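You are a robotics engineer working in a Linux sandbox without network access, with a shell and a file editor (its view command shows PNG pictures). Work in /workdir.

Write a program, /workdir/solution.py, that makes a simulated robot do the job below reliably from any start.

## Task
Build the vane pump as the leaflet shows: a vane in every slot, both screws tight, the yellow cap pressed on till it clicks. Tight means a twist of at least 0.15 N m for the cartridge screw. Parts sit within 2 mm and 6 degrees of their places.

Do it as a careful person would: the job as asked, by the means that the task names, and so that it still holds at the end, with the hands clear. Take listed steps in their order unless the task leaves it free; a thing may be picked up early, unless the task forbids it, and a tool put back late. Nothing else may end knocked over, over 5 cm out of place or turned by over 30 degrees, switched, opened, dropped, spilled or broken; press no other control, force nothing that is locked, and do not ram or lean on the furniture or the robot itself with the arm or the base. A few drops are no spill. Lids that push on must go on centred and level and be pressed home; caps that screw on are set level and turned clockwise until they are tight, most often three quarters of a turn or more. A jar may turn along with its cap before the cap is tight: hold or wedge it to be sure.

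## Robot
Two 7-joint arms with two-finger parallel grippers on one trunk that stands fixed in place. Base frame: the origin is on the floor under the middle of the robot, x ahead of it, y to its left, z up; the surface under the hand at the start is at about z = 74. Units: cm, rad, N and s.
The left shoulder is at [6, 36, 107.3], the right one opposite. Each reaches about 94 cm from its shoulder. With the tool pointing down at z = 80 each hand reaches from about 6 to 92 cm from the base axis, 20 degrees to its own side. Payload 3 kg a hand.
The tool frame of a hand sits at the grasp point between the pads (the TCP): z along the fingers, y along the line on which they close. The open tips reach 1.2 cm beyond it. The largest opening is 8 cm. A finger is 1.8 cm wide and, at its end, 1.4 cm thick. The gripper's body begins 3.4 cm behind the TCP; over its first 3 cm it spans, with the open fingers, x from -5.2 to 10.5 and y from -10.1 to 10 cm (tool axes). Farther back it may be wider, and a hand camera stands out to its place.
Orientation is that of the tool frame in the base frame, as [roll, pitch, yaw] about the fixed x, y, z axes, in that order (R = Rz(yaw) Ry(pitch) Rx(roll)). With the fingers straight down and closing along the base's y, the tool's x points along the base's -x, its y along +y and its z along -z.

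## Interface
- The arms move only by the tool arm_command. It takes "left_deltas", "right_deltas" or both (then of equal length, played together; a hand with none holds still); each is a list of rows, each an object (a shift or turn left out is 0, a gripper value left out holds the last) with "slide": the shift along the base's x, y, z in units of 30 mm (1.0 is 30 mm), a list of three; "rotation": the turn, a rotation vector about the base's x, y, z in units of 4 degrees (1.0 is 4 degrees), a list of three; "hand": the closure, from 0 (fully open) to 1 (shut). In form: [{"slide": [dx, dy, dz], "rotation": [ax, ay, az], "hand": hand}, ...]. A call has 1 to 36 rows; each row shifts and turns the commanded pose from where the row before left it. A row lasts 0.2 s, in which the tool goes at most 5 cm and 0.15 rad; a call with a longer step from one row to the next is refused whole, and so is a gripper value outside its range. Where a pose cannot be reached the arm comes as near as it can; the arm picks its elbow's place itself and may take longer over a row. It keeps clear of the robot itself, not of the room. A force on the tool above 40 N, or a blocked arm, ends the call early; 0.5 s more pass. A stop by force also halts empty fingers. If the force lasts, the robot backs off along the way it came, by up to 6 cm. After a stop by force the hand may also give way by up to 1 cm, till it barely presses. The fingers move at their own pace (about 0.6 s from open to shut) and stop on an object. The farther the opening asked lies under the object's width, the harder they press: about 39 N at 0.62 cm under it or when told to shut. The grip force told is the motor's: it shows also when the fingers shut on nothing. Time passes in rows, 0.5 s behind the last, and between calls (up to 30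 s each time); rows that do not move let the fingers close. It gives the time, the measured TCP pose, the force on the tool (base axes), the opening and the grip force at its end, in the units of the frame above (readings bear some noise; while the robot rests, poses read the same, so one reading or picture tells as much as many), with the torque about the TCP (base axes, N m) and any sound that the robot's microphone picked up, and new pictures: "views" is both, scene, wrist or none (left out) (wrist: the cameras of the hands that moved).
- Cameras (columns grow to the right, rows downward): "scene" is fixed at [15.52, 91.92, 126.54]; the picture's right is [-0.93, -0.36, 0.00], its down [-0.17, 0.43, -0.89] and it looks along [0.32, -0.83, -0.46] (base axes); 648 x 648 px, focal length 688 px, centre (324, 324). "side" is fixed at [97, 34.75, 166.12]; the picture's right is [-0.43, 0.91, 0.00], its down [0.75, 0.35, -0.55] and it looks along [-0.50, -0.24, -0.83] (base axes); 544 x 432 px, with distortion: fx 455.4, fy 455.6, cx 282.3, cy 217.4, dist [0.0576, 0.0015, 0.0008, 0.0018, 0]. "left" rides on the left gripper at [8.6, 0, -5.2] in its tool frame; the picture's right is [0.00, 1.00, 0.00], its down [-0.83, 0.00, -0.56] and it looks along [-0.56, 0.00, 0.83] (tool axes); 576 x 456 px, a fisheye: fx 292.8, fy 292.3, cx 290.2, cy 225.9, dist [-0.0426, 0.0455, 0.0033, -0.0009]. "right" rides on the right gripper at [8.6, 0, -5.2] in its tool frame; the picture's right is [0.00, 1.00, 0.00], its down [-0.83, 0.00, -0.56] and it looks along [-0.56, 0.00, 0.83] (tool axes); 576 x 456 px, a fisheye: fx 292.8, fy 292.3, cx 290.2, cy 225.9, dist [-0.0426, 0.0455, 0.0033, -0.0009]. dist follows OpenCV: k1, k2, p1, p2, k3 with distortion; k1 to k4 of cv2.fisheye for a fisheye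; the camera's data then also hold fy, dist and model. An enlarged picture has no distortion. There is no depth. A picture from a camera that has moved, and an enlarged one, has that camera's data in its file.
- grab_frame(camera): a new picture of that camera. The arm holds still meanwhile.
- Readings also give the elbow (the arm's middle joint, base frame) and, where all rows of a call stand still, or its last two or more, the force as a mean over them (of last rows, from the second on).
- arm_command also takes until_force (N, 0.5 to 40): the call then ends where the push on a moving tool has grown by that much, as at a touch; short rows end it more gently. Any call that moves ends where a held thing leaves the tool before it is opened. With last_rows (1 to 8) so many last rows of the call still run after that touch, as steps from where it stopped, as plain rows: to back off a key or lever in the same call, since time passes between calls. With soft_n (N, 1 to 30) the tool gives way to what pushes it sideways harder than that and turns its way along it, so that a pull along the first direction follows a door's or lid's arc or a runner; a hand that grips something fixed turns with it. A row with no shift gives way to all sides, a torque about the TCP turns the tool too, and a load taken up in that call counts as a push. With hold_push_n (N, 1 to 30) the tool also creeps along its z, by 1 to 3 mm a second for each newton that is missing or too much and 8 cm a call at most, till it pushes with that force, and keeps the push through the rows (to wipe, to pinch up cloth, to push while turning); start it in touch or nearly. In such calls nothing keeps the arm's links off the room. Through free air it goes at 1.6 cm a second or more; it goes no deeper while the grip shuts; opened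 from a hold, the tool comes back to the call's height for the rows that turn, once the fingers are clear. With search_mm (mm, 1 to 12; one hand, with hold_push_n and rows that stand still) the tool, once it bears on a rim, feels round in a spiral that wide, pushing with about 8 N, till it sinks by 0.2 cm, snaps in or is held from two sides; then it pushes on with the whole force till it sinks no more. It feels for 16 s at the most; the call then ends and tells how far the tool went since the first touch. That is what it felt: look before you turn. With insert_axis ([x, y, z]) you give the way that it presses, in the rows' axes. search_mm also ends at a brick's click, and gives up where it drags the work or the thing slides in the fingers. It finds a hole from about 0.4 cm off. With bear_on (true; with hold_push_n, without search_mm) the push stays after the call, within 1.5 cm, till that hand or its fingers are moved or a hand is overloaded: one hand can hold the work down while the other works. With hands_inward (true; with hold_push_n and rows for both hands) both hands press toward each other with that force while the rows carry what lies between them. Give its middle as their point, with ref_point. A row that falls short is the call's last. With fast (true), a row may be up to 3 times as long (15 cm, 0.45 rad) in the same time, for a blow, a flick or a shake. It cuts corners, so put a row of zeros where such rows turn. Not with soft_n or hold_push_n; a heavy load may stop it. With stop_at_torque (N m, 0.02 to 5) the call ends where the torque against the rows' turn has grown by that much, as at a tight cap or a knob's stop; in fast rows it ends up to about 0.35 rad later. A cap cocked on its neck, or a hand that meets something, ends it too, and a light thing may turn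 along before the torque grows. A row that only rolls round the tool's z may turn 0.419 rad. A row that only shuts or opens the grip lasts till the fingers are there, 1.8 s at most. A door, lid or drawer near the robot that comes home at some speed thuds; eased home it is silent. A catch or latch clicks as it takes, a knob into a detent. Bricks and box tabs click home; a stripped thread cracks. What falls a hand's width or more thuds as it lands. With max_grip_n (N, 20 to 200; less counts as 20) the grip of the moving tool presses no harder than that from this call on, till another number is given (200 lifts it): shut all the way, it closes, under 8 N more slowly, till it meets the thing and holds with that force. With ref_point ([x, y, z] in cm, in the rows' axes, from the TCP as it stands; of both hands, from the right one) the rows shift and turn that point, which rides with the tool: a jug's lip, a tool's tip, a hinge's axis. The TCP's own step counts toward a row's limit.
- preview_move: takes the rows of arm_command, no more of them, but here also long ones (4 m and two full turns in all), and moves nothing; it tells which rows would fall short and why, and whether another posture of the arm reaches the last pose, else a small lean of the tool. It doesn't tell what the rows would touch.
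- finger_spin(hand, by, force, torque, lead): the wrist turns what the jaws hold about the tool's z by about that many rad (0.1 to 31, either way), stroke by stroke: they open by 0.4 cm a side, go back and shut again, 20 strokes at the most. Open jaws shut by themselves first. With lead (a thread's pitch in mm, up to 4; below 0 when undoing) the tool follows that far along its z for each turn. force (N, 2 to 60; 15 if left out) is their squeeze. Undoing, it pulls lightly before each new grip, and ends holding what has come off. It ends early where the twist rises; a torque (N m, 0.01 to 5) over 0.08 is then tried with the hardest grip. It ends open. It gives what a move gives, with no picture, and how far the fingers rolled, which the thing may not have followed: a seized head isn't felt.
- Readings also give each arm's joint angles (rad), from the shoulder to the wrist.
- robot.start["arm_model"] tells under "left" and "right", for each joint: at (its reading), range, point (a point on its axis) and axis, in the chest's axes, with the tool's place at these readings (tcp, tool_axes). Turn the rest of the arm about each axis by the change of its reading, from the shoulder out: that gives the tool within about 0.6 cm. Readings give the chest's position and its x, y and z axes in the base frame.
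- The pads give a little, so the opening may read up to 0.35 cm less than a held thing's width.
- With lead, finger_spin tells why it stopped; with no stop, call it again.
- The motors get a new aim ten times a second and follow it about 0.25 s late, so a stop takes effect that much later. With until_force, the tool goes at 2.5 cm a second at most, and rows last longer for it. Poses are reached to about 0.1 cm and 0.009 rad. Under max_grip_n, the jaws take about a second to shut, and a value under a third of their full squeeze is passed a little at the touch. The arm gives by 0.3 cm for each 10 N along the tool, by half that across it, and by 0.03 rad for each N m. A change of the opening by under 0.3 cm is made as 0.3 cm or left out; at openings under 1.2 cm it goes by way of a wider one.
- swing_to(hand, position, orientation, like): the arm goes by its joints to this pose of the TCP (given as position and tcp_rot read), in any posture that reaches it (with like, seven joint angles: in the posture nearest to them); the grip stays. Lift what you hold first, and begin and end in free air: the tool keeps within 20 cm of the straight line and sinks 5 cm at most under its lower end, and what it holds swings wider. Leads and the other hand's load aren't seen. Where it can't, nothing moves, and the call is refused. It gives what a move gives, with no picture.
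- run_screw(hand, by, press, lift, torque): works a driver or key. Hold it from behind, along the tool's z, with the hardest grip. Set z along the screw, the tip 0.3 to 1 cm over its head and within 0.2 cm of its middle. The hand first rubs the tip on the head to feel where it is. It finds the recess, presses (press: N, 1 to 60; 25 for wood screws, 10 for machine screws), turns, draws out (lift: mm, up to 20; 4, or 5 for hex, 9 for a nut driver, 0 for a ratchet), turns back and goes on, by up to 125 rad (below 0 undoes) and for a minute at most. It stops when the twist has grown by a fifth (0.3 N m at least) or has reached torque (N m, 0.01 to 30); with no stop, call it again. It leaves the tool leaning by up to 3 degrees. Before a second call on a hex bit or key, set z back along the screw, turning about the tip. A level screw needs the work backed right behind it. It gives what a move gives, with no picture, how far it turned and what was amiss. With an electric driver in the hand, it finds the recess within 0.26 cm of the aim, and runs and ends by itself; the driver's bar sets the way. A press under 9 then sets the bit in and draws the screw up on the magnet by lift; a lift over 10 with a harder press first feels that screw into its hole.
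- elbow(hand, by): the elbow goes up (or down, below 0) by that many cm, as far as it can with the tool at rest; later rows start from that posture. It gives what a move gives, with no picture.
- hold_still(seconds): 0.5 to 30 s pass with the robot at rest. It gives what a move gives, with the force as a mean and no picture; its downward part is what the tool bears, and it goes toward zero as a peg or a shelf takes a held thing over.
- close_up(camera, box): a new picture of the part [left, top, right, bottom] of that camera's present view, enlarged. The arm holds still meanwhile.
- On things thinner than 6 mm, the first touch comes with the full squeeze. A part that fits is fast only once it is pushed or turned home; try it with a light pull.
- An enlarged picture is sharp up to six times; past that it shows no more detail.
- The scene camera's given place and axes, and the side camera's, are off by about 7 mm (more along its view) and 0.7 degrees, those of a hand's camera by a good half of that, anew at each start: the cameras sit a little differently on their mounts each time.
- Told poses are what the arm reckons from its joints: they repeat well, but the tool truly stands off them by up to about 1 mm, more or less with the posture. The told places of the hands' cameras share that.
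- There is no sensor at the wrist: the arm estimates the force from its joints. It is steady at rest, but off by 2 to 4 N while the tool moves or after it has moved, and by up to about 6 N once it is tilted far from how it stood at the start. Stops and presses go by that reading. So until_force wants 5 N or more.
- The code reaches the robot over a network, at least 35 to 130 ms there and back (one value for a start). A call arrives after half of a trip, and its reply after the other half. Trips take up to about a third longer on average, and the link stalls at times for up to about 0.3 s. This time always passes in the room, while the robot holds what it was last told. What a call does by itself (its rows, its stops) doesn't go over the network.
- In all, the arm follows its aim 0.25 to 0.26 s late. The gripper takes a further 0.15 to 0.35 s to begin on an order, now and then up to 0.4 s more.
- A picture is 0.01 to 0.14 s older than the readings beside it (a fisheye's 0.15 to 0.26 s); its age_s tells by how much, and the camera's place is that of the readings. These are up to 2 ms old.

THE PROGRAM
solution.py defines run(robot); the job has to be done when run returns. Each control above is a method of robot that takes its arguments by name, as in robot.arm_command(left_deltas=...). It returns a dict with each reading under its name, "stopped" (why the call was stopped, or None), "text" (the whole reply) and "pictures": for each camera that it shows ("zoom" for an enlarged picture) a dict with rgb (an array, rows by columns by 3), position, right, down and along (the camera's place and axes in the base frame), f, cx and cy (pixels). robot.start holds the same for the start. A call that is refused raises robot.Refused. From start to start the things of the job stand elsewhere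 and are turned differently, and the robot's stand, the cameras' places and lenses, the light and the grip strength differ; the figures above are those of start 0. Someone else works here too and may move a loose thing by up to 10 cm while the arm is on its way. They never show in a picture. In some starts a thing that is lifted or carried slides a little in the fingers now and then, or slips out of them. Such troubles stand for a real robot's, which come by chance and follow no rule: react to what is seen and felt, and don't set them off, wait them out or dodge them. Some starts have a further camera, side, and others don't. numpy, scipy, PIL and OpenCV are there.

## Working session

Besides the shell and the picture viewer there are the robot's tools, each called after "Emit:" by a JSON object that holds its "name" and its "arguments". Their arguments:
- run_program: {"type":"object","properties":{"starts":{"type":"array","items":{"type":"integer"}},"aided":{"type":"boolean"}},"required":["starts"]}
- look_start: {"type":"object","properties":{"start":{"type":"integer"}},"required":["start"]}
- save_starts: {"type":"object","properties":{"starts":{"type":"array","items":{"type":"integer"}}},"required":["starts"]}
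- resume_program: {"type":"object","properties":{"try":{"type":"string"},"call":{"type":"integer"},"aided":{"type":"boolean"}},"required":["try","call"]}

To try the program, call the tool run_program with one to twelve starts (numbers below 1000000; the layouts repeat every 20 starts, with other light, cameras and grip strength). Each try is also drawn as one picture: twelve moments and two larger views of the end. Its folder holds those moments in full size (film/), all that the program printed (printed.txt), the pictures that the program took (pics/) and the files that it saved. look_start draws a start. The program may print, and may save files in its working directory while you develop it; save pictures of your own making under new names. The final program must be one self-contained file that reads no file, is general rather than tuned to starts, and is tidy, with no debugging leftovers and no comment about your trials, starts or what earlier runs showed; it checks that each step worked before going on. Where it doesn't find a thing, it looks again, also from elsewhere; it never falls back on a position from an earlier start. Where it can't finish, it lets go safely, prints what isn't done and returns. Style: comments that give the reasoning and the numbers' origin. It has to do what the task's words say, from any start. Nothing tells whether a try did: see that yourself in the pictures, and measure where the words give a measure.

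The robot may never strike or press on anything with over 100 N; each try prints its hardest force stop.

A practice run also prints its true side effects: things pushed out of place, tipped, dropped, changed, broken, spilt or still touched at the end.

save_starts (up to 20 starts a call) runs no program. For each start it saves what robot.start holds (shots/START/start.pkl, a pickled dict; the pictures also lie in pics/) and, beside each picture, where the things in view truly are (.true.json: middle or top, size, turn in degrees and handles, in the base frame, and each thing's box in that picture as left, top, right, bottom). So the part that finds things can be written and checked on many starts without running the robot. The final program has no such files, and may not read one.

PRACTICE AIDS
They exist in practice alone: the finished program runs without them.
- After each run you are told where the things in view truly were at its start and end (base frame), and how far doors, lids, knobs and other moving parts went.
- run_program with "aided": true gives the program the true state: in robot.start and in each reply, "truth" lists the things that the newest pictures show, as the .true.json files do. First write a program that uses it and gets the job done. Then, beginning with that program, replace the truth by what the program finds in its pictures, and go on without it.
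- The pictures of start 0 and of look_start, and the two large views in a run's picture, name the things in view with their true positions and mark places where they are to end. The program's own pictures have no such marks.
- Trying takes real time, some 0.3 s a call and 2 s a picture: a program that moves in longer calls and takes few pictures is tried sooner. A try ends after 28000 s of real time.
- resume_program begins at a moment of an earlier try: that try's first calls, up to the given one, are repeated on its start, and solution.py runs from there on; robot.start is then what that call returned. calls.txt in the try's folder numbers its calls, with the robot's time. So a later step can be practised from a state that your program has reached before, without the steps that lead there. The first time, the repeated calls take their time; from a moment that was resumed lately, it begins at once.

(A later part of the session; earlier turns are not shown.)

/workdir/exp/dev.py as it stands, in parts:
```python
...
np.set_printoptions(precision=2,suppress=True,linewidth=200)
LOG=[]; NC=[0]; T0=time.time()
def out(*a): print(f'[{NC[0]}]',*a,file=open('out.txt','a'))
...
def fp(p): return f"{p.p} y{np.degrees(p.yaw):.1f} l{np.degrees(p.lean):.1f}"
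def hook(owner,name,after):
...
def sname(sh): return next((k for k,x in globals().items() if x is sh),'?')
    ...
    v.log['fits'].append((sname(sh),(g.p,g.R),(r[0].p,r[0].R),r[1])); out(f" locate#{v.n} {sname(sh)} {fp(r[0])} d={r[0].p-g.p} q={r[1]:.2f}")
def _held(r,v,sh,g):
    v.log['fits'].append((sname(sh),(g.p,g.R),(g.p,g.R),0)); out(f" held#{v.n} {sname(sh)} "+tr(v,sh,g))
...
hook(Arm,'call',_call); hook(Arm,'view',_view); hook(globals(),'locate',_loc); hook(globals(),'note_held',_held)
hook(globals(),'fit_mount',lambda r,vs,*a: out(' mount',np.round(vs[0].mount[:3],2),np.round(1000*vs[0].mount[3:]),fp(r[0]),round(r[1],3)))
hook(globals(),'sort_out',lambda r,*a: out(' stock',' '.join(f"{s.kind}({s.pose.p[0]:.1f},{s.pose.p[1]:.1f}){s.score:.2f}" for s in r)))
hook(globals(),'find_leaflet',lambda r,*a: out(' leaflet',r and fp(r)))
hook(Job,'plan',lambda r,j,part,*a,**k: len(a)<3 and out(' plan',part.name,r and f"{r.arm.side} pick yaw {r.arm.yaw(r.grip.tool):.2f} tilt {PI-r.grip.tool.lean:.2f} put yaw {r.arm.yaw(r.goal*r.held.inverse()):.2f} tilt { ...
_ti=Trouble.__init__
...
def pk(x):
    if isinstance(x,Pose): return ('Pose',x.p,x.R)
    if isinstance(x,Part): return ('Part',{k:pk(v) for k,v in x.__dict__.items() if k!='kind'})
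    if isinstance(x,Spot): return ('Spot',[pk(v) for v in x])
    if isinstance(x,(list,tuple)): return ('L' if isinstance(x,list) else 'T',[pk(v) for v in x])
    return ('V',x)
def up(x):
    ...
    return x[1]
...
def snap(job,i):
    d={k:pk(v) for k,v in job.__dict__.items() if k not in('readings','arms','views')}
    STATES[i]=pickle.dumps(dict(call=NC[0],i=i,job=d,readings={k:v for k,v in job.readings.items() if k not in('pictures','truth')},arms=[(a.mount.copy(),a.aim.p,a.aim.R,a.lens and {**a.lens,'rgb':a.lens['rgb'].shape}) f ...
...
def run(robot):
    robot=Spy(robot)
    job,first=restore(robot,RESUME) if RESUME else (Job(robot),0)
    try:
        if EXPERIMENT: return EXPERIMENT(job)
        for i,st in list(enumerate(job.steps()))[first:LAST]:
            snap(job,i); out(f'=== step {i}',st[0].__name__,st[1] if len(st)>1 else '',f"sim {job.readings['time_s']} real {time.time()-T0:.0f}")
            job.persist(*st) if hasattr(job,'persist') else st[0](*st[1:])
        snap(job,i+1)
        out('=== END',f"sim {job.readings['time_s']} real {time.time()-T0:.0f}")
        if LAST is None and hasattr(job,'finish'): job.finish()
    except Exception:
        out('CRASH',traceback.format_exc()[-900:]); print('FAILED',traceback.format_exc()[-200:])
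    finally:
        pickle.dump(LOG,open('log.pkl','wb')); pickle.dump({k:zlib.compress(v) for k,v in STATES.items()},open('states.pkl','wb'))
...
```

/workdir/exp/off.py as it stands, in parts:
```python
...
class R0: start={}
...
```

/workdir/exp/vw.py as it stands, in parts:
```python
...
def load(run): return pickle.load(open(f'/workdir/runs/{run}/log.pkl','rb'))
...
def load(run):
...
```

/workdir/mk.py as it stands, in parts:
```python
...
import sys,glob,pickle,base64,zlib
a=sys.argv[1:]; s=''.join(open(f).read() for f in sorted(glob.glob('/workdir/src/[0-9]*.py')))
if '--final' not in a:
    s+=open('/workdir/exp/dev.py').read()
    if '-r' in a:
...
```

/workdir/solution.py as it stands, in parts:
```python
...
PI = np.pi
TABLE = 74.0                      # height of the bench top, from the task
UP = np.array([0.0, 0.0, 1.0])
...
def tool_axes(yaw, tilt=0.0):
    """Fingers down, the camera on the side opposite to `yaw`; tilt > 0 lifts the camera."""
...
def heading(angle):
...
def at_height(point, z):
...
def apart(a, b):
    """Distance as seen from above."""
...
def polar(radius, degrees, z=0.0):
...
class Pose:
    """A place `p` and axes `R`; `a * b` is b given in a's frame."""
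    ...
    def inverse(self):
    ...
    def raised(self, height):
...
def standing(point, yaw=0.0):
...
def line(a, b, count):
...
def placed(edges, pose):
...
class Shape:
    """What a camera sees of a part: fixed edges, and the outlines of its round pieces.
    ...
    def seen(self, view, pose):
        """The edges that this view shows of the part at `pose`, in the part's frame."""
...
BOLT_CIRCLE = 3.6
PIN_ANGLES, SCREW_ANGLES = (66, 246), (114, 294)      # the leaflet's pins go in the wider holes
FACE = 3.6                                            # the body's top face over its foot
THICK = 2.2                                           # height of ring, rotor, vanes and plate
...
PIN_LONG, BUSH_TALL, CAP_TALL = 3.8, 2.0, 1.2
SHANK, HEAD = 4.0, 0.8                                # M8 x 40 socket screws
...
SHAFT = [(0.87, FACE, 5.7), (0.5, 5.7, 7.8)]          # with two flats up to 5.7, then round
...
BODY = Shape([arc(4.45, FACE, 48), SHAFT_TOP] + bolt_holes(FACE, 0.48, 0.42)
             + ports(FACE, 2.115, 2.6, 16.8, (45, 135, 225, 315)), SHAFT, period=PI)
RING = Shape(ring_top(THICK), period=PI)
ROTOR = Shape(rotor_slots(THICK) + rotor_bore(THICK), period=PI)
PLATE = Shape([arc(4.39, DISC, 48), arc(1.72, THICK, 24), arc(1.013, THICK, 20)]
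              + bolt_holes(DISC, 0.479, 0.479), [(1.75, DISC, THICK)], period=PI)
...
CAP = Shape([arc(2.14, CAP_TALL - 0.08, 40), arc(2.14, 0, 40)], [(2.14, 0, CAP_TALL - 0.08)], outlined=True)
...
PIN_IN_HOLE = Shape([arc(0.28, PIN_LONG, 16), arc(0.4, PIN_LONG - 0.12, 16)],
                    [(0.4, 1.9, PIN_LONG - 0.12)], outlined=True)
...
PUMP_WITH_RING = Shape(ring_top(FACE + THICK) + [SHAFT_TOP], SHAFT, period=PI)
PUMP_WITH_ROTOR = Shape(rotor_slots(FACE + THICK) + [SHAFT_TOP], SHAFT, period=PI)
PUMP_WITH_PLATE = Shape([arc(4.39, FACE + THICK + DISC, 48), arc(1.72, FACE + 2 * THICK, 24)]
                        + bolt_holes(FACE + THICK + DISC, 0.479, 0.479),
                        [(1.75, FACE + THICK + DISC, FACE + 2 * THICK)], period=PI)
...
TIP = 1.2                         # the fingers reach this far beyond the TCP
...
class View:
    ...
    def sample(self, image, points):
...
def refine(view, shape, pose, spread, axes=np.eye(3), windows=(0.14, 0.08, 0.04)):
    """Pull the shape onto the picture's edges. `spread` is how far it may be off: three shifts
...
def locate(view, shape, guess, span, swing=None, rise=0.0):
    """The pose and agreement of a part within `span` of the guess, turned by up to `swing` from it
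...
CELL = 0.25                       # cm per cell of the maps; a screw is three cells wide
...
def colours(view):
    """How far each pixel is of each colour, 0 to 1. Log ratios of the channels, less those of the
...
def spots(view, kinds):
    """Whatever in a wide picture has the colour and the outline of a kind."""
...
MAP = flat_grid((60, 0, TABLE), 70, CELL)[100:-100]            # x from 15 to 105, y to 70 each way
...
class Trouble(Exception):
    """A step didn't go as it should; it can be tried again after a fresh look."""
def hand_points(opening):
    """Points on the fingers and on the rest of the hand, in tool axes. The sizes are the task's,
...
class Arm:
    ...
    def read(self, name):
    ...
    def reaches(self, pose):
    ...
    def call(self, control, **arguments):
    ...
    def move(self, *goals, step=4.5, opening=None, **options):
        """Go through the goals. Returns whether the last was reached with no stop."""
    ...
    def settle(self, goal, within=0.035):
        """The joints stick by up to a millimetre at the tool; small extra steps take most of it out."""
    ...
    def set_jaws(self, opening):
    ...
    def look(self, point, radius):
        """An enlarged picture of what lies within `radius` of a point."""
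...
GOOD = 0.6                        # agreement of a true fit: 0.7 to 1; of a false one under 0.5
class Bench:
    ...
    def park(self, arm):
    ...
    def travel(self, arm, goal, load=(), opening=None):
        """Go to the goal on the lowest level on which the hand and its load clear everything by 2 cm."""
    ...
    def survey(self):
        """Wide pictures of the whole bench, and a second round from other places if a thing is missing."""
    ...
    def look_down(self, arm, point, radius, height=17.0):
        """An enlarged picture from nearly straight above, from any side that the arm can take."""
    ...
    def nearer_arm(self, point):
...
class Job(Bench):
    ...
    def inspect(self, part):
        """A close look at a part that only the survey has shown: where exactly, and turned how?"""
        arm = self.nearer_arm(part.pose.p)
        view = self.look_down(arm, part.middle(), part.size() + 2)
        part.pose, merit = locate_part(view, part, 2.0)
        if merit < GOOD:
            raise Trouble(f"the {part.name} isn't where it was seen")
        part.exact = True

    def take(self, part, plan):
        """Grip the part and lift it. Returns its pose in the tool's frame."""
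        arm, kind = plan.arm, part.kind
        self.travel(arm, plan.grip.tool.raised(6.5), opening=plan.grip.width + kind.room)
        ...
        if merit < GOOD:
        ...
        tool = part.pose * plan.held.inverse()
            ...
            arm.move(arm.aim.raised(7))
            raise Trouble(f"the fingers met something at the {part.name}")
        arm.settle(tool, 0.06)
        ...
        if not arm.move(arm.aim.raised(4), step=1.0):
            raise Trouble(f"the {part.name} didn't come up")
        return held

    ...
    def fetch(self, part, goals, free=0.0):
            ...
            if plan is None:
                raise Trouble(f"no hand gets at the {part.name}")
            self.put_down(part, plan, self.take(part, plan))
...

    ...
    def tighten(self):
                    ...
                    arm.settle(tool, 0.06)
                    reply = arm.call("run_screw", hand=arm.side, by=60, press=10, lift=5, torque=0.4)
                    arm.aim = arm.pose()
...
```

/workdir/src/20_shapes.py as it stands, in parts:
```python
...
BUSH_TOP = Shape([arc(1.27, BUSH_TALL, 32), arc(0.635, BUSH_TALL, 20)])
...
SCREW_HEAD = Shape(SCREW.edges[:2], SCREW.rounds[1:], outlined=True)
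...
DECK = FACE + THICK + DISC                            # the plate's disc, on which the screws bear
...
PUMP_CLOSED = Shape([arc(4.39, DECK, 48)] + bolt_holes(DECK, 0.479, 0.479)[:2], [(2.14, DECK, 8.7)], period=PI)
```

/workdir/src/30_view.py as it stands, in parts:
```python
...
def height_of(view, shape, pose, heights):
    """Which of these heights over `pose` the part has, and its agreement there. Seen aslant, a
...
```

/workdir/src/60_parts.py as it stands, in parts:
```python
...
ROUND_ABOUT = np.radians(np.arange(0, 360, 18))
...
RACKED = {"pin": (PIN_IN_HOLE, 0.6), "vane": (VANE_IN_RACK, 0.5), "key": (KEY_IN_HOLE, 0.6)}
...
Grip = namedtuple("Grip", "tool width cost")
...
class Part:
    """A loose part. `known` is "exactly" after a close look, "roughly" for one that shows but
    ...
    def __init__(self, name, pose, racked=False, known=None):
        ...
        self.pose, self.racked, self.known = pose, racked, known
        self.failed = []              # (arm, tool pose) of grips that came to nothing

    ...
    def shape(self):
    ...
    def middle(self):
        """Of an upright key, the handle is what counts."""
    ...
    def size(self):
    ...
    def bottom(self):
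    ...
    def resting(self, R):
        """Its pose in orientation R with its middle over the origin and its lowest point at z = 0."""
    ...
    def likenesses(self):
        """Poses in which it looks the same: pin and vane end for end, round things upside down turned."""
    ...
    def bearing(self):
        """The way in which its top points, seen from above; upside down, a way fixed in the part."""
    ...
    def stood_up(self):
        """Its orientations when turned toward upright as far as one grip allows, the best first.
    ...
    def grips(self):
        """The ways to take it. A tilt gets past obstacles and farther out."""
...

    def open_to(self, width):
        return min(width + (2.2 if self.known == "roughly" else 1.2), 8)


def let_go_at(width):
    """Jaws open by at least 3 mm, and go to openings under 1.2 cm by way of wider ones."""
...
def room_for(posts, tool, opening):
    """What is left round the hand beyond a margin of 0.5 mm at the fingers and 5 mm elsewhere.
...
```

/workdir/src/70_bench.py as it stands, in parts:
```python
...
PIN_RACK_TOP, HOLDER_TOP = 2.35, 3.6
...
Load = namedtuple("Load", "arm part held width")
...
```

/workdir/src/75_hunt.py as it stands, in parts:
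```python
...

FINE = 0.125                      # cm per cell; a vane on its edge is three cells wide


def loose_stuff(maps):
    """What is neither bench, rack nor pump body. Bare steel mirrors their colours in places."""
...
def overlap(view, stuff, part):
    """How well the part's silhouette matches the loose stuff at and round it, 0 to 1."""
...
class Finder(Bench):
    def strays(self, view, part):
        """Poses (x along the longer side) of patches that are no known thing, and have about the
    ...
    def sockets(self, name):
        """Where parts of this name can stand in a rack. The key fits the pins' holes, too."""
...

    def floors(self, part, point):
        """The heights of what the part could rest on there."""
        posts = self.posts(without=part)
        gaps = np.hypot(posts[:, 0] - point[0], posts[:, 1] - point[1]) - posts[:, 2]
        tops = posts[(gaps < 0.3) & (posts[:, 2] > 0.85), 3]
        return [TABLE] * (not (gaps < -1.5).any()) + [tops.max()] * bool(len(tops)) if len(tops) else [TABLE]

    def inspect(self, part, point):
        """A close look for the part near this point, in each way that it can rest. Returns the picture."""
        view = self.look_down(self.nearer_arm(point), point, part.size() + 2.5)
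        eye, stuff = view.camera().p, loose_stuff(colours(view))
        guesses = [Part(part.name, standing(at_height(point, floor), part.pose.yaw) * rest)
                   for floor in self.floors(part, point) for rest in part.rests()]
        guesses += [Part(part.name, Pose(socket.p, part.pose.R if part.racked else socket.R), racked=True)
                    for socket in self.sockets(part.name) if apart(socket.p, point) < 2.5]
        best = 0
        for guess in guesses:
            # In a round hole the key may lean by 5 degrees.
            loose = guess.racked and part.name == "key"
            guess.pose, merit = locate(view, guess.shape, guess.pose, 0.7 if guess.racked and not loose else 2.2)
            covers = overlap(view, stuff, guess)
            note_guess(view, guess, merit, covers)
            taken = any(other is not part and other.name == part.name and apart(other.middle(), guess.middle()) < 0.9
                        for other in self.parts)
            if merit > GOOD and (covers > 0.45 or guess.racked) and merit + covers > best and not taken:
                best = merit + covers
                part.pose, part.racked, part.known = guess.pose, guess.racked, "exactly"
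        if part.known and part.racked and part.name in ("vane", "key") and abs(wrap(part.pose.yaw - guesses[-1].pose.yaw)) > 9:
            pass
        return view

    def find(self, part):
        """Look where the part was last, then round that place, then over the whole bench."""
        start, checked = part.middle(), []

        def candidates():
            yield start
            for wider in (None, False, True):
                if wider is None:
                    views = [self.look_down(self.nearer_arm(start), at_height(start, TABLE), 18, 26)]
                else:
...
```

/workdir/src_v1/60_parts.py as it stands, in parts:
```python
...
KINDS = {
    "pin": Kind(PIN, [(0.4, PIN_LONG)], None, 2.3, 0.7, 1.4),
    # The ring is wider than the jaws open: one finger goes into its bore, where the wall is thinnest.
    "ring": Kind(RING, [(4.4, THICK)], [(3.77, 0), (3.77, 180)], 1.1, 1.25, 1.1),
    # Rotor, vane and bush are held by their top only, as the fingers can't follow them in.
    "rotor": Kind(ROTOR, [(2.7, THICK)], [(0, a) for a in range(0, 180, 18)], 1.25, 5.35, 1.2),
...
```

```bash
cd /workdir && python3 - <<'E'
s=open('src/75_hunt.py').read()
a=s.index('    def floors(')
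s=s[:a]+'''    def floors(self, part, point):
        """The heights of what the part could rest on there."""
        posts = self.posts(without=part)
        gaps = np.hypot(posts[:, 0] - point[0], posts[:, 1] - point[1]) - posts[:, 2]
        return [TABLE] + sorted(posts[(gaps < 0.3) & (posts[:, 2] > 0.85), 3])[-1:]

    def inspect(self, part, point):
        """A close look for the part near this point, in each way that it can rest. Returns the picture."""
        view = self.look_down(self.nearer_arm(point), point, part.size() + 2.5)
        guesses = [(Part(part.name, standing(at_height(point, floor), part.pose.yaw) * rest), 2.2)
                   for floor in self.floors(part, point) for rest in part.rests()]
        guesses += [(Part(part.name, Pose(socket.p, part.pose.R if part.racked else socket.R), racked=True),
                     2.2 if part.name == "key" else 0.7)
                    for socket in self.sockets(part.name) if apart(socket.p, point) < 2.5]
        stuff, best = loose_stuff(colours(view)), 0
        for guess, span in guesses:
            guess.pose, merit = locate(view, guess.shape, guess.pose, span)
            covers = overlap(view, stuff, guess)
            note_guess(view, guess, merit, covers)
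            taken = any(other is not part and other.name == part.name and apart(other.middle(), guess.middle()) < 0.9
                        for other in self.parts)
            if merit > GOOD and covers > 0.4 and merit + covers > best and not taken:
                best = merit + covers
                part.pose, part.racked, part.known = guess.pose, guess.racked, "exactly"
        return view

    def candidates(self, part, last, stage):
        """Where to look: where it was last, then at strays round that place, then at any on the bench."""
        if stage == 0:
            return [last]
        if stage == 1:
            views = [self.look_down(self.nearer_arm(last), at_height(last, TABLE), 18, 26)]
        else:
            views = self.survey(wider=stage > 2)
        places = [pose.p + 0.5 * UP for view in views for pose in self.strays(view, part)]
        return sorted(places, key=lambda place: apart(place, last))

    def find(self, part):
        last, checked, patches = part.middle(), [], []
        for stage in range(4):
            for point in self.candidates(part, last, stage):
                if part.failures_at(point) > 5 or any(apart(point, other) < 1.5 for other in checked):
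                    continue
                checked.append(point)
                view = self.inspect(part, point)
                patches += [pose for pose in self.strays(view, part) if apart(pose.p, point) < 2]
                if part.known and (part.upright or part.failures_at(point) < 3):
                    return
                if part.known or len(checked) > 4 * stage:
                    break
            if patches and stage > 0:
                # It shows, but fits no resting pose or can't be had in it: it leans on something.
                lying = [rest for rest in part.rests() if 1 < rest.lean < 2] + part.rests()
                part.pose, part.racked, part.known = patches[0] * lying[0], False, "roughly"
            if part.known:
                return
        raise Trouble(f"the {part.name} is nowhere to be seen")

    def find_body(self, shape):
        """Find the pump anew by its red flange. Both ways round it looks alike; the nearer turn is taken."""
        view = self.look_down(self.nearer_arm(self.pump.p) if not self.load else self.load.arm, self.pump.p, 24, 28)
        top = np.median(shape.edges[0][:, 2]) * UP
        for place in [self.pump.p] + [spot.pose.p for spot in spots(view, ["body"])]:
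            view = self.look_down(self.nearer_arm(place) if not self.load else self.load.arm, place + top, 9)
            pose, merit = locate(view, shape, standing(place, self.pump.yaw), 5)
            if merit > GOOD:
                self.pump = pose
                return
        raise Trouble("the pump is nowhere to be seen")


def note_guess(view, part, merit, covers):
    pass
'''
s=s.replace('''are three cells wide
''','''are three cells wide
''').replace('''three cells wide

''','''three cells wide
WARM = ("plate", "bush", "cap", "key")

''',1)
open('src/75_hunt.py','w').write(s)
s=open('src/60_parts.py').read()
s=s.replace('''    def open_to(self, width):''','''    def failures_at(self, point):
        return sum(apart(tool.p, point) < self.size() + 1.5 for _, tool in self.failed)

    def open_to(self, width):''').replace("# (arm, tool pose) of grips","# (side, tool pose) of grips")
open('src/60_parts.py','w').write(s)
E
cat > src/78_handle.py <<'E'


# ---------------------------------------------------------------- taking things and setting them down

TOUCH = 8                         # N; the arm's force reading is off by up to 4 N in a move

Pick = namedtuple("Pick", "cost arm part grip held")


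def effort(arm, tool):
    """A cost for a pose of the hand: low in the middle of the arm's ranges, infinite beyond them."""
    if not (tool.lean > PI - 0.9 and arm.reaches(tool) and arm.reaches(tool.raised(9))):
        return np.inf
    azimuth, stretch = arm.azimuth(tool.p), arm.stretch(tool)
    return (0.3 * abs(arm.yaw(tool) - azimuth) + 0.15 * max(stretch - 58, 0, 26 - stretch)
            + 2 * max(-arm.sign * azimuth - 0.8, 0))


def tightness(posts, tool, opening, slack=0.0):
    room = room_for(posts, tool, opening)
    return np.inf if room < -slack else 4 * max(0.6 - room, 0)


def hover(tool):
    """From here the camera sees what the hand is to take, past the fingers."""
    return Pose(tool.p + 6.5 * UP - 4 * tool.R[:, 2] * [1, 1, 0], tool.R)


class Handler(Finder):

    # -------- choosing

    def picks(self, part, posts, slack=0.0):
        """The ways in which a hand can get at the part. With slack, they may seem that much too tight."""
        picks = []
        for grip in part.grips():
            efforts = [effort(arm, grip.tool) if arm.reaches(hover(grip.tool)) else np.inf for arm in self.arms]
            opening = part.open_to(grip.width)
            if min(efforts) == np.inf or room_for(posts, hover(grip.tool), opening) < 0:
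                continue
            tight = tightness(posts, grip.tool, opening, slack)
            for arm, cost in zip(self.arms, efforts):
                for side, tool in part.failed:
                    alike = apart(tool.p, grip.tool.p) < 0.5 and abs(tool.R[:, 1] @ grip.tool.R[:, 1]) > 0.9
                    cost += 0.5 * (side == arm.side) + 2.5 * alike
                if cost + tight < np.inf:
                    picks.append(Pick(cost + tight + grip.cost, arm, part, grip, grip.tool.inverse() * part.pose))
        return picks

    def plan(self, picks, goals, posts, free=0.0):
        """The easiest pick and goal such that the part gets to the goal, or to `free` above it; or None."""
        options = [(pick.cost + effort(pick.arm, goal * pick.held.inverse()), pick, goal)
                   for pick in picks for goal in goals]
        least, best = np.inf, None
        for cost, pick, goal in sorted(options, key=lambda option: option[0]):
            if cost >= least:
                break
            cost += tightness(posts, (goal * pick.held.inverse()).raised(free), let_go_at(pick.grip.width))
            if cost < least:
                least, best = cost, (pick, goal)
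        return best

    def perches(self, part, R, posts):
        """Poses in which the part can be left in orientation R, turned any way: the best places first."""
        rest = part.resting(R)
        if part.name == "key" and rest.lean < 0.4:
            places = [socket.p for socket in self.sockets("key")]
            rest = Pose(R=R)
        else:
            # Open ground, well in from the bench's edges, near the pump and not right at the trunk.
            room = cv2.distanceTransform(self.bare.astype(np.uint8), cv2.DIST_L2, 3)[::12, ::12] * CELL
            places, room = MAP[::12, ::12][room > part.size() + 2], room[room > part.size() + 2]
            gaps = np.hypot(places[:, :1] - posts[:, 0], places[:, 1:2] - posts[:, 1]) - posts[:, 2]
            merit = (np.minimum(np.minimum(gaps.min(axis=1), room + 2), 10)
                     - 0.12 * np.linalg.norm(places - self.pump.p, axis=1) - 0.3 * np.maximum(42 - places[:, 0], 0))
            clear = gaps.min(axis=1) > part.size() + 1
            places = places[clear][np.argsort(-merit[clear])[:60]]
        return [[standing(place, yaw) * rest for yaw in np.arange(0, 2 * PI, PI / 4)] for place in places]

    def plan_relay(self, part, goals, free):
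        """A pick and a place to leave the part that bring it nearer to a goal: stood up if it has fallen
        over, else as it is, where it is easier to get at or where the other hand can take it."""
        posts, ways = self.posts(without=part), []
        if part.known == "exactly" and not part.upright and (part.name != "screw" or part.pose.lean > 2.6):
            likes = [Part(part.name, pose, known=part.known) for pose in part.likenesses()]
            for like in likes:
                like.failed = part.failed
            ways += [(like, like.stood_up()[rank], 0) for rank in (0, 1) for like in likes]
        ways += [(part, part.pose.R, slack) for slack in (0, 0.5)]
        for like, R, slack in ways:
            picks = self.picks(like, posts, slack)
            for poses in self.perches(like, R, posts) if picks else ():
                while (plan := self.plan(picks, poses, posts)) is not None:
                    left = Part(part.name, plan[1])
                    if left.upright:
                        left.pose = standing(plan[1].p, plan[1].yaw)
                    ready = part.known == "exactly" and (left.upright or part.name == "screw" and R is part.pose.R)
                    if not ready or self.plan(self.picks(left, posts), goals, posts, free):
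                        return plan
                    poses.remove(plan[1])
        raise Trouble(f"no hand gets at the {part.name}")

    # -------- taking

    def take(self, pick):
        """Grip the part and lift it."""
        arm, part, grip = pick.arm, pick.part, pick.grip
        rough, opening = part.known == "roughly", part.open_to(grip.width)
        part.known = None
        part.failed.append((arm.side, grip.tool))
        self.travel(arm, hover(grip.tool), opening)
        if not rough:
            pose, merit = locate(arm.look(part.middle(), part.size() + 1), part.shape, part.pose, 0.8, 0.1)
            if merit < GOOD:
                raise Trouble(f"the {part.name} isn't where it was seen")
            part.pose = pose
        tool = part.pose * pick.held.inverse()
        arm.move(tool.raised(3.5))
        # What is thin and lies flat is reached only with the tips right down, so they feel for the floor.
        feel = rough or tool.out(hand_points(opening)[0])[:, 2].min() < part.bottom() + 0.12
        above = tool.raised(0.5 * feel)
        if arm.move(above, step=0.5, until_force=TOUCH):
            arm.settle(above, 0.06)
            if feel and not arm.move(tool.raised(-0.7), step=0.15, until_force=TOUCH - 2):
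                part.pose = part.pose.raised(arm.pose().p[2] + 0.06 - tool.p[2])
        elif not rough:
            raise Trouble(f"the fingers met something at the {part.name}")
        if feel:
            arm.move(arm.aim.raised(0.07))
        held = arm.pose().inverse() * part.pose
        held.p[1] = pick.held.p[1]                # shutting pushes it to the middle
        width = arm.set_jaws(0)
        fits = 0.15 < width < opening - 0.3 if rough else abs(width - grip.width) < 0.25
        if fits and not rough and part.size() > 2:
            # Had someone moved a large part meanwhile, the jaws could read the same on it.
            view = arm.look(part.middle(), part.size() + 1)
            fits = height_of(view, part.shape, arm.pose() * held, np.arange(-0.2, 0.25, 0.1))[1] > 0.33
        if not fits:
            arm.set_jaws(opening)
            raise Trouble(f"the jaws didn't close on the {part.name} as they should")
        self.parts.remove(part)
        self.load = Load(arm, part, held, width)
        if not arm.move(arm.aim.raised(4), step=1.0, until_force=25):
            if arm.read("opening") > 0.1:         # fast to the bench, whatever it is
                self.let_go()
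            raise Trouble(f"the {part.name} didn't come up")
        part.failed.clear()
        part.racked = False

    def check_hold(self):
        """Look at the part in the fingers. If it has slid down in them, allow for that."""
        arm, part, held, _ = self.load
        if arm.read("opening") < 0.1:
            raise Trouble(f"the {part.name} has slipped out")
        part.pose = arm.pose() * held
        view = arm.look(part.middle(), part.size() + 1.2)
        rise, merit = height_of(view, part.shape, part.pose, np.arange(-0.9, 0.25, 0.05))
        if merit < GOOD:
            raise Trouble(f"the {part.name} has shifted in the fingers")
        if rise < -0.17:
            self.load = self.load._replace(held=arm.pose().inverse() * part.pose.raised(rise))

    def fetch(self, part, goals, free=0.0):
        """Take the part so that it can go to one of the goals, and return that goal."""
        for _ in range(6):
            if not part.known:
                self.find(part)
            posts, plan = self.posts(without=part), None
            if part.known == "exactly" and (part.upright or part.name == "screw"):
                plan = self.plan(self.picks(part, posts), goals, posts, free)
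            pick, goal = plan or self.plan_relay(part, goals, free)
            part.pose = pick.part.pose
            self.take(pick._replace(part=part))
            if plan:
                return goal
            self.set_down(goal)
        raise Trouble(f"the {part.name} can't be brought into a good grip")

    # -------- setting down

    def let_go(self):
        """Open the jaws and draw the hand back. The part has to be looked at before it is taken again."""
        arm, part, held, width = self.load
        part.pose, part.known = arm.pose() * held, None
        arm.set_jaws(let_go_at(width))
        self.parts.append(part)
        self.load = None
        back = Pose(arm.aim.p - 3 * arm.aim.R[:, 2], arm.aim.R)
        arm.move(back, back.raised(3), step=1.5)

    def lower(self, tool, entry, lift):
        """Lower the load into something that fits it closely from `entry` over the tool's pose on,
        and down to `lift` over it. Returns whether it went in."""
        arm = self.load.arm
        if not arm.move(tool.raised(entry + 0.4), step=0.5, until_force=TOUCH):
            return False
        arm.settle(tool.raised(entry + 0.4))
        arm.move(tool.raised(lift - 0.15 * (lift == 0)), step=0.25, until_force=TOUCH)
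        if arm.read("opening") > 0.1 and arm.pose().p[2] > tool.p[2] + lift + 0.25:
            arm.play([{}] * 3, hold_push_n=10, search_mm=4, insert_axis=[0, 0, -1])
            arm.aim = arm.pose()
        return arm.read("opening") > 0.1 and arm.pose().p[2] < tool.p[2] + lift + 0.25

    def set_down(self, goal):
        arm, part, held, _ = self.load
        tool = goal * held.inverse()
        part.racked = part.name == "key" and goal.lean < 0.4
        if part.racked:
            entry = (HOLDER_TOP if apart(goal.p, self.holder.p) < 1 else PIN_RACK_TOP) - RACKED["key"][1]
            self.travel(arm, tool.raised(entry + 2))
            if not self.lower(tool, entry, 0) and arm.pose().p[2] > tool.p[2] + entry - 1.0:
                raise Trouble("the key doesn't go into the hole")
        else:
            self.travel(arm, tool.raised(4))
            # A narrow part topples from the least drop, so it is lowered till it touches.
            if arm.move(tool.raised(0.4), step=0.5, until_force=TOUCH):
                arm.move(tool.raised(-1.5), step=0.15, until_force=TOUCH - 2)
            if goal.lean > 0.4:                   # the tips may be on the bench, where they can't open
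                arm.move(arm.aim.raised(0.1))
        self.let_go()

    def plan_with_load(self, goals):
        arm, part, held, width = self.load
        plan = self.plan([Pick(0, arm, part, Grip(None, width, 0), held)], goals, self.posts(), 0.1)
        return plan and plan[1]

    def free_hands(self):
        """After a mishap: note a part that has slipped out, or put down one that is still held."""
        if self.load and self.load.arm.read("opening") < 0.1:
            arm, part, held, _ = self.load
            part.pose, part.racked, part.known = standing(at_height((arm.pose() * held).p, TABLE)) * part.rests()[0], False, None
            self.parts.append(part)
            self.load = None
        for arm in self.arms:
            if arm.aim.p[2] < TABLE + 12:
                arm.move(arm.aim.raised(6), step=1.5)
        if self.load:
            arm, part, held, _ = self.load
            rests = [Pose()] * (part.name == "key") + part.rests()
            for rest in rests:
                for poses in self.perches(part, rest.R, self.posts()):
                    goal = self.plan_with_load(poses)
                    if goal:
                        return self.set_down(goal)
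            raise Trouble(f"there is no place to put the {part.name}")
E
cat > src/80_job.py <<'E'


# ---------------------------------------------------------------- the job

# before, after: how the pump looks before and after the part is put in
# top:   what then shows of the part
# entry: how high over its seat the part first meets something that fits it closely
# free:  the highest that it may be let go, to drop the rest of the way in its guide
Step = namedtuple("Step", "before after top entry free")
STEPS = {
    "pin": Step(BODY, BODY, PIN_IN_HOLE, 1.1, 0.0),
    "ring": Step(BODY, PUMP_WITH_RING, RING, 2.7, 0.0),
    "rotor": Step(PUMP_WITH_RING, PUMP_WITH_ROTOR, ROTOR, 2.2, 1.6),
    "vane": Step(PUMP_WITH_ROTOR, PUMP_WITH_ROTOR, None, THICK, 1.5),
    "plate": Step(PUMP_WITH_RING, PUMP_WITH_PLATE, PLATE, 0.5, 0.0),
    "bush": Step(PUMP_WITH_PLATE, PUMP_WITH_PLATE, BUSH_TOP, 1.75, 1.0),
    "screw": Step(PUMP_CLOSED, PUMP_CLOSED, SCREW_HEAD, 3.0, 1.2),
    "cap": Step(PUMP_CLOSED, PUMP_CLOSED, CAP, 1.0, 0.0),
}
VANE_RADIUS = 2.1                 # of a vane's middle; at 2.04 it lies against the root of its slot
TRIES = 10                        # for each step


class Job(Handler):

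    def __init__(self, robot):
        super().__init__(robot)
        # One screw's pull can ease the other, so each is gone over a second time.
        self.to_tighten = list(SCREW_ANGLES) * 2

    def part(self, name):
        """Of this name, one that has gone astray, else the one nearest to the pump."""
        if not any(part.name == name for part in self.parts):
            self.parts.append(Part(name, standing(at_height(self.pump.p, TABLE))))
        return min((part for part in self.parts if part.name == name),
                   key=lambda part: (part.racked, apart(part.pose.p, self.pump.p)))

    # -------- looking at the pump

    def see_pump(self, arm, shape):
        """Measure the pump from where the hand is. Returns the picture and the pump's pose in it."""
        top = np.median(shape.edges[0][:, 2]) * UP
        view = arm.look(self.pump.out(top), 4.2 if shape is PUMP_WITH_ROTOR else 5.6)
        pose, merit = locate(view, shape, self.pump, 1.0, 0.1, 0.15)
        if merit < GOOD:
            return view, None
        self.pump = standing(at_height(pose.out(top), TABLE), pose.yaw)
        return view, pose

    def aim_at_pump(self, arm, shape):
        if self.see_pump(arm, shape)[1] is None:
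            self.find_body(shape)
            raise Trouble("the pump wasn't where it had been")

    def is_seated(self, arm, name, seat):
        """Whether the part shows in its seat, from one side or, failing that, from another."""
        step = STEPS[name]
        for yaw in (arm.yaw(arm.aim), arm.azimuth(self.pump.p) - 0.8 * arm.sign, arm.azimuth(self.pump.p) + 0.8):
            tool = Pose(at_height(self.pump.p - 1.5 * heading(yaw), TABLE + 13.5), tool_axes(yaw))
            if not arm.reaches(tool) or room_for(self.posts(), tool, 8) < 0:
                continue
            self.travel(arm, tool)
            view, pump = self.see_pump(arm, step.after)
            if pump is None or abs(pump.p[2] - TABLE) > 0.3 or pump.lean > 0.05:
                continue
            if name == "vane":
                # A vane's top is brighter than the rotor, an empty slot darker.
                top = Shape([placed(line((-0.4, 0, THICK), (0.45, 0, THICK), 12), seat)], SHAFT).seen(view, pump)[:, :3]
                lands = [polar(radius, angle, FACE + THICK) for angle in range(18, 360, 36) for radius in (2.0, 2.3)]
                vane, rotor = (np.median(view.sample(view.tone, pump.out(points)[None])) if len(points) else 0
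                               for points in (top, lands))
                if vane > rotor:
                    return True
            else:
                # A loose screw leans and stands as high as its thread has met the hole's.
                play = 0.2 if name == "screw" else 0
                pose = refine(view, step.top, pump * seat, [play / 2, play / 2, play, 0, 0, 0]) if play else pump * seat
                rise, merit = height_of(view, step.top, pose, np.arange(-0.3, 0.65, 0.05))
                if merit > 0.5 and rise < 0.18:
                    return True
        return False

    # -------- putting parts in

    def insert(self, seat):
        """Lower the load into its seat (given in the pump's frame) and let it go."""
        arm, part, _, width = self.load
        step = STEPS[part.name]
        for _ in range(3):
            tool = self.pump * seat * self.load.held.inverse()
            over = Pose(tool.p, tool_axes(arm.yaw(tool))).raised(TABLE + 10.5 - (self.pump * seat).p[2])
            # Held back from the pump, a wide part doesn't hide it.
            back = Pose(over.p - over.R[:, 0] * (5 if part.size() > 2 else 1), over.R)
            self.travel(arm, back if arm.reaches(back) and room_for(self.posts(), back, width) > 0 else over)
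            self.aim_at_pump(arm, step.before)
            self.check_hold()
            tool, posts = self.pump * seat * self.load.held.inverse(), self.posts()
            lift = next((lift for lift in np.arange(0, step.free + 0.41, 0.1)
                         if room_for(posts, tool.raised(lift), let_go_at(width)) > 0), step.free)
            self.travel(arm, Pose(at_height(tool.p, over.p[2]), tool.R))
            if self.lower(tool, step.entry, lift):
                if part.name == "vane":           # back against the root of the slot
                    arm.move(Pose(arm.aim.p - 0.08 * self.pump.R @ (seat.p * [1, 1, 0]) / VANE_RADIUS, arm.aim.R))
                return self.let_go()
            if arm.read("opening") < 0.1:
                break
            arm.move(arm.aim.raised(4), step=1.0)
        raise Trouble(f"the {part.name} didn't go in")

    def press(self, arm, point, force):
        """Push down on a point with the shut finger tips."""
        tool = Pose(point + TIP * UP, tool_axes(arm.yaw(arm.aim)))
        self.travel(arm, tool.raised(4), opening=0)
        arm.set_jaws(0)
        arm.move(tool.raised(-1.5), step=0.25, until_force=force)
        arm.move(tool.raised(4), step=1.5)

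    def fit(self, name, seat):
        part = self.part(name)
        arm = self.nearer_arm(self.pump.p)
        # After a mishap at the pump it may have dropped into its seat.
        there = not part.known and apart(part.middle(), self.pump.out(seat.p)) < 1.5
        if not (there and self.is_seated(arm, name, seat)) or name == "cap":
            turns = (0, PI) if part.kind.shape.period else ROUND_ABOUT
            goal = self.fetch(part, [self.pump * seat * standing((0, 0, 0), yaw) for yaw in turns], STEPS[name].free)
            arm = self.load.arm
            arm.heard = ""
            self.insert(self.pump.inverse() * goal)
            part.pose = self.pump * seat
            for force in (30, 38) if name == "cap" else ():
                if "snap" not in arm.heard or force == 30:
                    self.press(arm, part.pose.out(CAP_TALL * UP), force)
            if not self.is_seated(arm, name, seat):
                raise Trouble(f"the {name} doesn't show in its seat")
        self.parts.remove(part)
        self.fitted.append((name, seat))

    # -------- the screws

    def drive(self, degrees):
        """Turn one screw with the key till it is down on the plate and tight."""
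        arm = self.load.arm
        for _ in range(10):
            head = polar(BOLT_CIRCLE, degrees, DECK + HEAD)
            R = tool_axes(arm.azimuth(self.pump.out(head)) + 0.5)
            self.travel(arm, Pose(self.pump.out(head) - R @ self.load.held.p, R).raised(3))
            self.aim_at_pump(arm, PUMP_CLOSED)
            self.check_hold()
            tool = Pose(self.pump.out(head) - R @ self.load.held.p, R)
            # The tip lands on the head or in its socket, which is 0.5 cm deep, whatever the screw's height.
            arm.move(tool.raised(1.5), step=1.0)
            arm.settle(tool.raised(1.5), 0.06)
            if arm.move(tool.raised(-1.1), step=0.25, until_force=TOUCH - 2):
                raise Trouble("the key finds no screw")
            arm.move(Pose(at_height(tool.p, arm.aim.p[2] + 0.85), R))
            reply = arm.call("run_screw", hand=arm.side, by=60, press=10, lift=5, torque=0.4)
            arm.aim = arm.pose()
            tight, down = "twist" in (reply["stopped"] or ""), arm.aim.p[2] < tool.p[2] - 0.2
            if not arm.move(arm.aim.raised(2), step=1.0) or arm.read("opening") < 0.1:
                raise Trouble("the key didn't come out of the screw")
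            if tight and down:
                return
        raise Trouble("the screw doesn't get tight")

    def tighten(self):
        key = self.part("key")
        if self.to_tighten:
            if not key.known:
                self.find(key)
            if key.racked and apart(key.pose.p, self.holder.p) < 2.5 and len(self.to_tighten) == 4:
                self.holder = key.pose
            over = self.pump.out((DECK + HEAD) * UP)
            self.fetch(key, [standing(over, yaw) for yaw in ROUND_ABOUT])
        while self.to_tighten:
            self.drive(self.to_tighten[0])
            self.to_tighten.pop(0)
        # The key goes back into its holder, turned as it was.
        home = [self.holder * standing((0, 0, 0), yaw) for yaw in (0, 0.2, -0.2)]
        for _ in range(4):
            if self.load and self.plan_with_load(home):
                self.check_hold()
                self.set_down(self.plan_with_load(home))
            self.free_hands()
            self.find(key)
            if key.racked and apart(key.pose.p, self.holder.p) < 1.2:
                return
            self.fetch(key, home)
        raise Trouble("the key isn't back in its holder")

    # -------- all of it

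    def steps(self):
        """The leaflet's steps, in its order: (what, method, arguments)."""
        seats = [("pin", standing(polar(BOLT_CIRCLE, a, FACE - 1.1))) for a in PIN_ANGLES]
        seats += [(name, standing(FACE * UP)) for name in ("ring", "rotor")]
        seats += [("vane", standing(polar(VANE_RADIUS, a, FACE), np.radians(a))) for a in range(0, 360, 36)]
        seats += [("plate", standing((FACE + THICK) * UP)), ("bush", standing((FACE + 2 * THICK - 1.75) * UP))]
        seats += [("screw", standing(polar(BOLT_CIRCLE, a, FACE - 0.2))) for a in SCREW_ANGLES]
        steps = [("finding the parts", self.prepare, ())] + [(seat[0], self.fit, seat) for seat in seats]
        return steps + [("tightening", self.tighten, ()), ("cap", self.fit, ("cap", standing(7.5 * UP)))]

    def persist(self, method, arguments):
        """Do a step, and after each mishap clear the hands and begin it again. Returns whether it got done."""
        for _ in range(TRIES):
            try:
                self.free_hands()
                method(*arguments)
                return True
            except Trouble as trouble:
                print(f"once more: {trouble}")
        return False

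    def finish(self):
        self.persist(lambda: None, ())
        for arm in self.arms:
            self.park(arm)
E
cat > src/90_run.py <<'E'


def run(robot):
    job = Job(robot)
    steps = job.steps()
    while steps and job.persist(*steps[0][1:]):
        steps.pop(0)
    job.finish()
    print("not done: " + ", ".join(step[0] for step in steps) if steps else "the pump is built")
E
python3 - <<'E'
s=open('/workdir/exp/dev.py').read()
a,b=s.index('def _held'),s.index("hook(globals(),'fit_mount'")
s=s[:a]+'''def _hgt(r,v,sh,g,hs):
    p=g.raised(r[0]); v.log['fits'].append((sname(sh),(g.p,g.R),(p.p,p.R),r[1])); out(f" height#{v.n} {sname(sh)} rise={r[0]:.2f} q={r[1]:.2f}")
def _guess(r,v,part,q,c): out(f"  guess#{v.n} {part.name} racked={part.racked} mid={part.middle()} lean={np.degrees(part.pose.lean):.0f} q={q:.2f} cover={c:.2f}")
hook(Arm,'call',_call); hook(Arm,'view',_view); hook(globals(),'locate',_loc); hook(globals(),'height_of',_hgt); hook(globals(),'note_guess',_guess)
hook(Job,'strays',lambda r,j,v,p: out(f' strays#{v.n}',[tuple(np.round(x.p[:2],1).tolist()) for x in r]))
hook(Job,'find',lambda r,j,p: out(' found',p.name,p.known,'racked' if p.racked else '',fp(p.pose)))
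hook(Job,'is_seated',lambda r,j,a,n,s: out(' seated',n,r))
def before(owner,name,f):
    g=getattr(owner,name)
    def h(*a,**k): f(*a,**k); return g(*a,**k)
    setattr(owner,name,h)
def tl(t): return np.arcsin(t.R[2,0])
before(Job,'take',lambda j,p: out(' take',p.part.name,p.part.known,p.arm.side,f"cost {p.cost:.1f} yaw {p.arm.yaw(p.grip.tool):.2f} tilt {tl(p.grip.tool):.2f} w {p.grip.width:.2f}"))
before(Job,'set_down',lambda j,g: out(' set_down',fp(g),f"tilt {tl(g*j.load.held.inverse()):.2f}"))
'''+s[b:]
a,b=s.index("hook(Job,'plan'"),s.index('_ti=')
s=s[:a]+s[b:]
s=s.replace("    if isinstance(x,Spot): return ('Spot',[pk(v) for v in x])\n","").replace("('readings','arms','views')","('readings','arms','views','load')")
s=s.replace("st[0].__name__,st[1] if len(st)>1 else '',","st[0],").replace("job.persist(*st) if hasattr(job,'persist') else st[0](*st[1:])","if not job.persist(*st[1:]): out('GAVE UP'); print('GAVE UP',i,st[0]); break")
s=s.replace("LOG=[]; NC=[0]","_print=print\ndef print(*a,**k):\n    if not str(a[0]).startswith('once more'): _print(*a,**k)\nLOG=[]; NC=[0]")
s=s.replace("        snap(job,i+1)\n","        else: snap(job,i+1)\n")
open('/workdir/exp/dev.py','w').write(s)
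E
sed -i 's/\[0-9\]\*\.py/[0-9]*.py/' mk.py; ./mk.py && python3 -m pyflakes solution.py 2>&1 | head; python3 -c "import sys;print(sys.version)"
```

```text
python3.13: No module named pyflakes
3.13.15 (main, Aug  5 2026, 12:25:43) [GCC 15.3.0]
```

```bash
cd /workdir && cat > exp/o5.py <<'E'
exec(open('/workdir/exp/off.py').read())
def old(run,i):
    S=pickle.loads(zlib.decompress(pickle.load(open(f'/workdir/runs/{run}/states.pkl','rb'))[i]))
    R0.start=S['readings']; job=Job(R0()); J=S['job']
    job.pump=up(J['pump']); job.bare=J['bare'][1]; job.racks=[up(s[1][3]) for s in J['racks'][1]]; job.fitted=up(J['fitted'])
    for p in J['parts'][1]:
        d={k:up(v) for k,v in p[1].items()}; job.parts.append(Part(d['name'],d['pose'],d['home'] is not None or d['name']=='key','exactly'))
        if d['name']=='key': job.holder=d['pose']
    return job
tl=lambda t:np.arcsin(t.R[2,0])
def goals(job,name):
    st=[s for s in job.steps() if s[0]==name]
    if not st: return [standing(job.pump.out((DECK+HEAD)*UP),y) for y in ROUND_ABOUT],0
    return [job.pump*st[0][2][1]*standing((0,0,0),y) for y in ((0,PI) if KINDS[name].shape.period else ROUND_ABOUT)],STEPS[name].free
def chain(job,part):
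    g,free=goals(job,part.name); txt=[]; t0=time.time()
    for _ in range(4):
        posts=job.posts(part)
        plan=job.plan(job.picks(part,posts),g,posts,free) if part.known=='exactly' and (part.upright or part.name=='screw') else None
        try: pick,goal=plan or job.plan_relay(part,g,free)
        except Trouble as e: txt.append('FAIL'); break
        txt.append(f"{pick.arm.side[0]}{tl(pick.grip.tool):.2f}>{tl(goal*pick.held.inverse()):.2f} w{pick.grip.width:.2f}"+('' if plan else f" ({goal.p[0]:.0f},{goal.p[1]:.0f},l{goal.lean:.2f})"))
        if plan: break
        part.known='exactly'
        if goal.lean<.4: part.pose=standing(goal.p,goal.yaw)
        else:
            r=min(part.rests(),key=lambda r:abs(r.lean-goal.lean)+.1*abs(abs(r.R[2,0])-abs(goal.R[2,0]))); part.pose=goal; part.pose=standing(at_height(part.middle(),TABLE),part.bearing())*r
    return ' | '.join(txt)+f' {time.time()-t0:.1f}s'
if __name__=='__main__':
    rng=np.random.default_rng(0)
    job=old('023_start15',5)
    for name in('vane','pin','bush','screw','key'):
        for k,rest in enumerate(Part(name,Pose()).rests()):
          for xy in((50,-5),(43.6,12)) if name=='vane' else ((50,-5),):
            p=Part(name,standing([*xy,TABLE],rng.uniform(0,6.3) if xy[0]==50 else PI/2)*rest,known='exactly'); print(name,k,xy,chain(job,p))
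    for s in(14,12,19):
        job=old(f'023_start{s}',1)
        for p in job.parts[:]:
            if p.name!='vane': print(s,p.name,p.pose.p[:2].round(),chain(job,p))
E
python3 exp/o5.py
```

```text
Still running in the background as job /tmp/bash_jobs.1000/a3e8320d652d (pid 5527).
```

```bash
cd /workdir && kill -- -$(cat /tmp/bash_jobs.1000/a3e8320d652d/pid); cat /tmp/bash_jobs.1000/a3e8320d652d/stdout /tmp/bash_jobs.1000/a3e8320d652d/stderr; cat > /tmp/p.py <<'E'
__name__='x'
exec(open('/workdir/exp/o5.py').read())
job=old('023_start15',5)
p=Part('vane',standing([50,-5,TABLE],1.)*Part('vane',Pose()).rests()[1],known='exactly')
posts=job.posts(p); print(len(posts),p.pose.p,p.pose.R,p.bottom())
for g in p.grips()[:4]:
    f,h=(g.tool.out(x)[:,2].min()-74 for x in hand_points(2)); print(round(tl(g.tool),2),g.width,f,h,[effort(a,g.tool) for a in job.arms])
t=time.time(); pk_=job.picks(p,posts); print(len(pk_),time.time()-t)
for R in p.stood_up():
    goal=standing([50,-5,TABLE])*p.resting(R); print('lean',goal.lean)
    for k in pk_:
        if tl(k.grip.tool)>.8:
            t=goal*k.held.inverse(); print(tl(t),[t.out(x)[:,2].min()-74 for x in hand_points(2)])
E
timeout 60 python3 /tmp/p.py
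```

```text
163 [49.406 -5.926 74.2  ] [[-0.841 -0.     0.54 ]
 [ 0.54  -0.     0.841]
 [-0.     1.     0.   ]] 74.0
0.86 1.14000000000001 0.0800000000000125 0.4096830544526 [np.float64(0.5193012834157155), np.float64(1.1360010443917903)]
0.86 1.14000000000001 0.0800000000000125 0.4096830544526 [np.float64(0.4941838806210797), inf]
0.0 1.14000000000001 0.0799999999999983 4.680000000000007 [np.float64(0.5250356069411571), np.float64(0.11586897149502944)]
0.3 1.14000000000001 0.0799999999999983 4.031267539985777 [np.float64(0.5245420087753472), np.float64(0.11565825033005075)]
34 0.011813879013061523
lean 0.0
-0.7107963267948966 [np.float64(0.7678058839502313), np.float64(-0.2644794364695855)]
-0.7107963267948966 [np.float64(0.7678058839502313), np.float64(-0.2644794364695855)]
lean 0.060796326794896494
-0.65 [np.float64(0.8541302512321636), np.float64(0.48329917104045705)]
-0.65 [np.float64(0.8541302512321636), np.float64(0.48329917104045705)]
```

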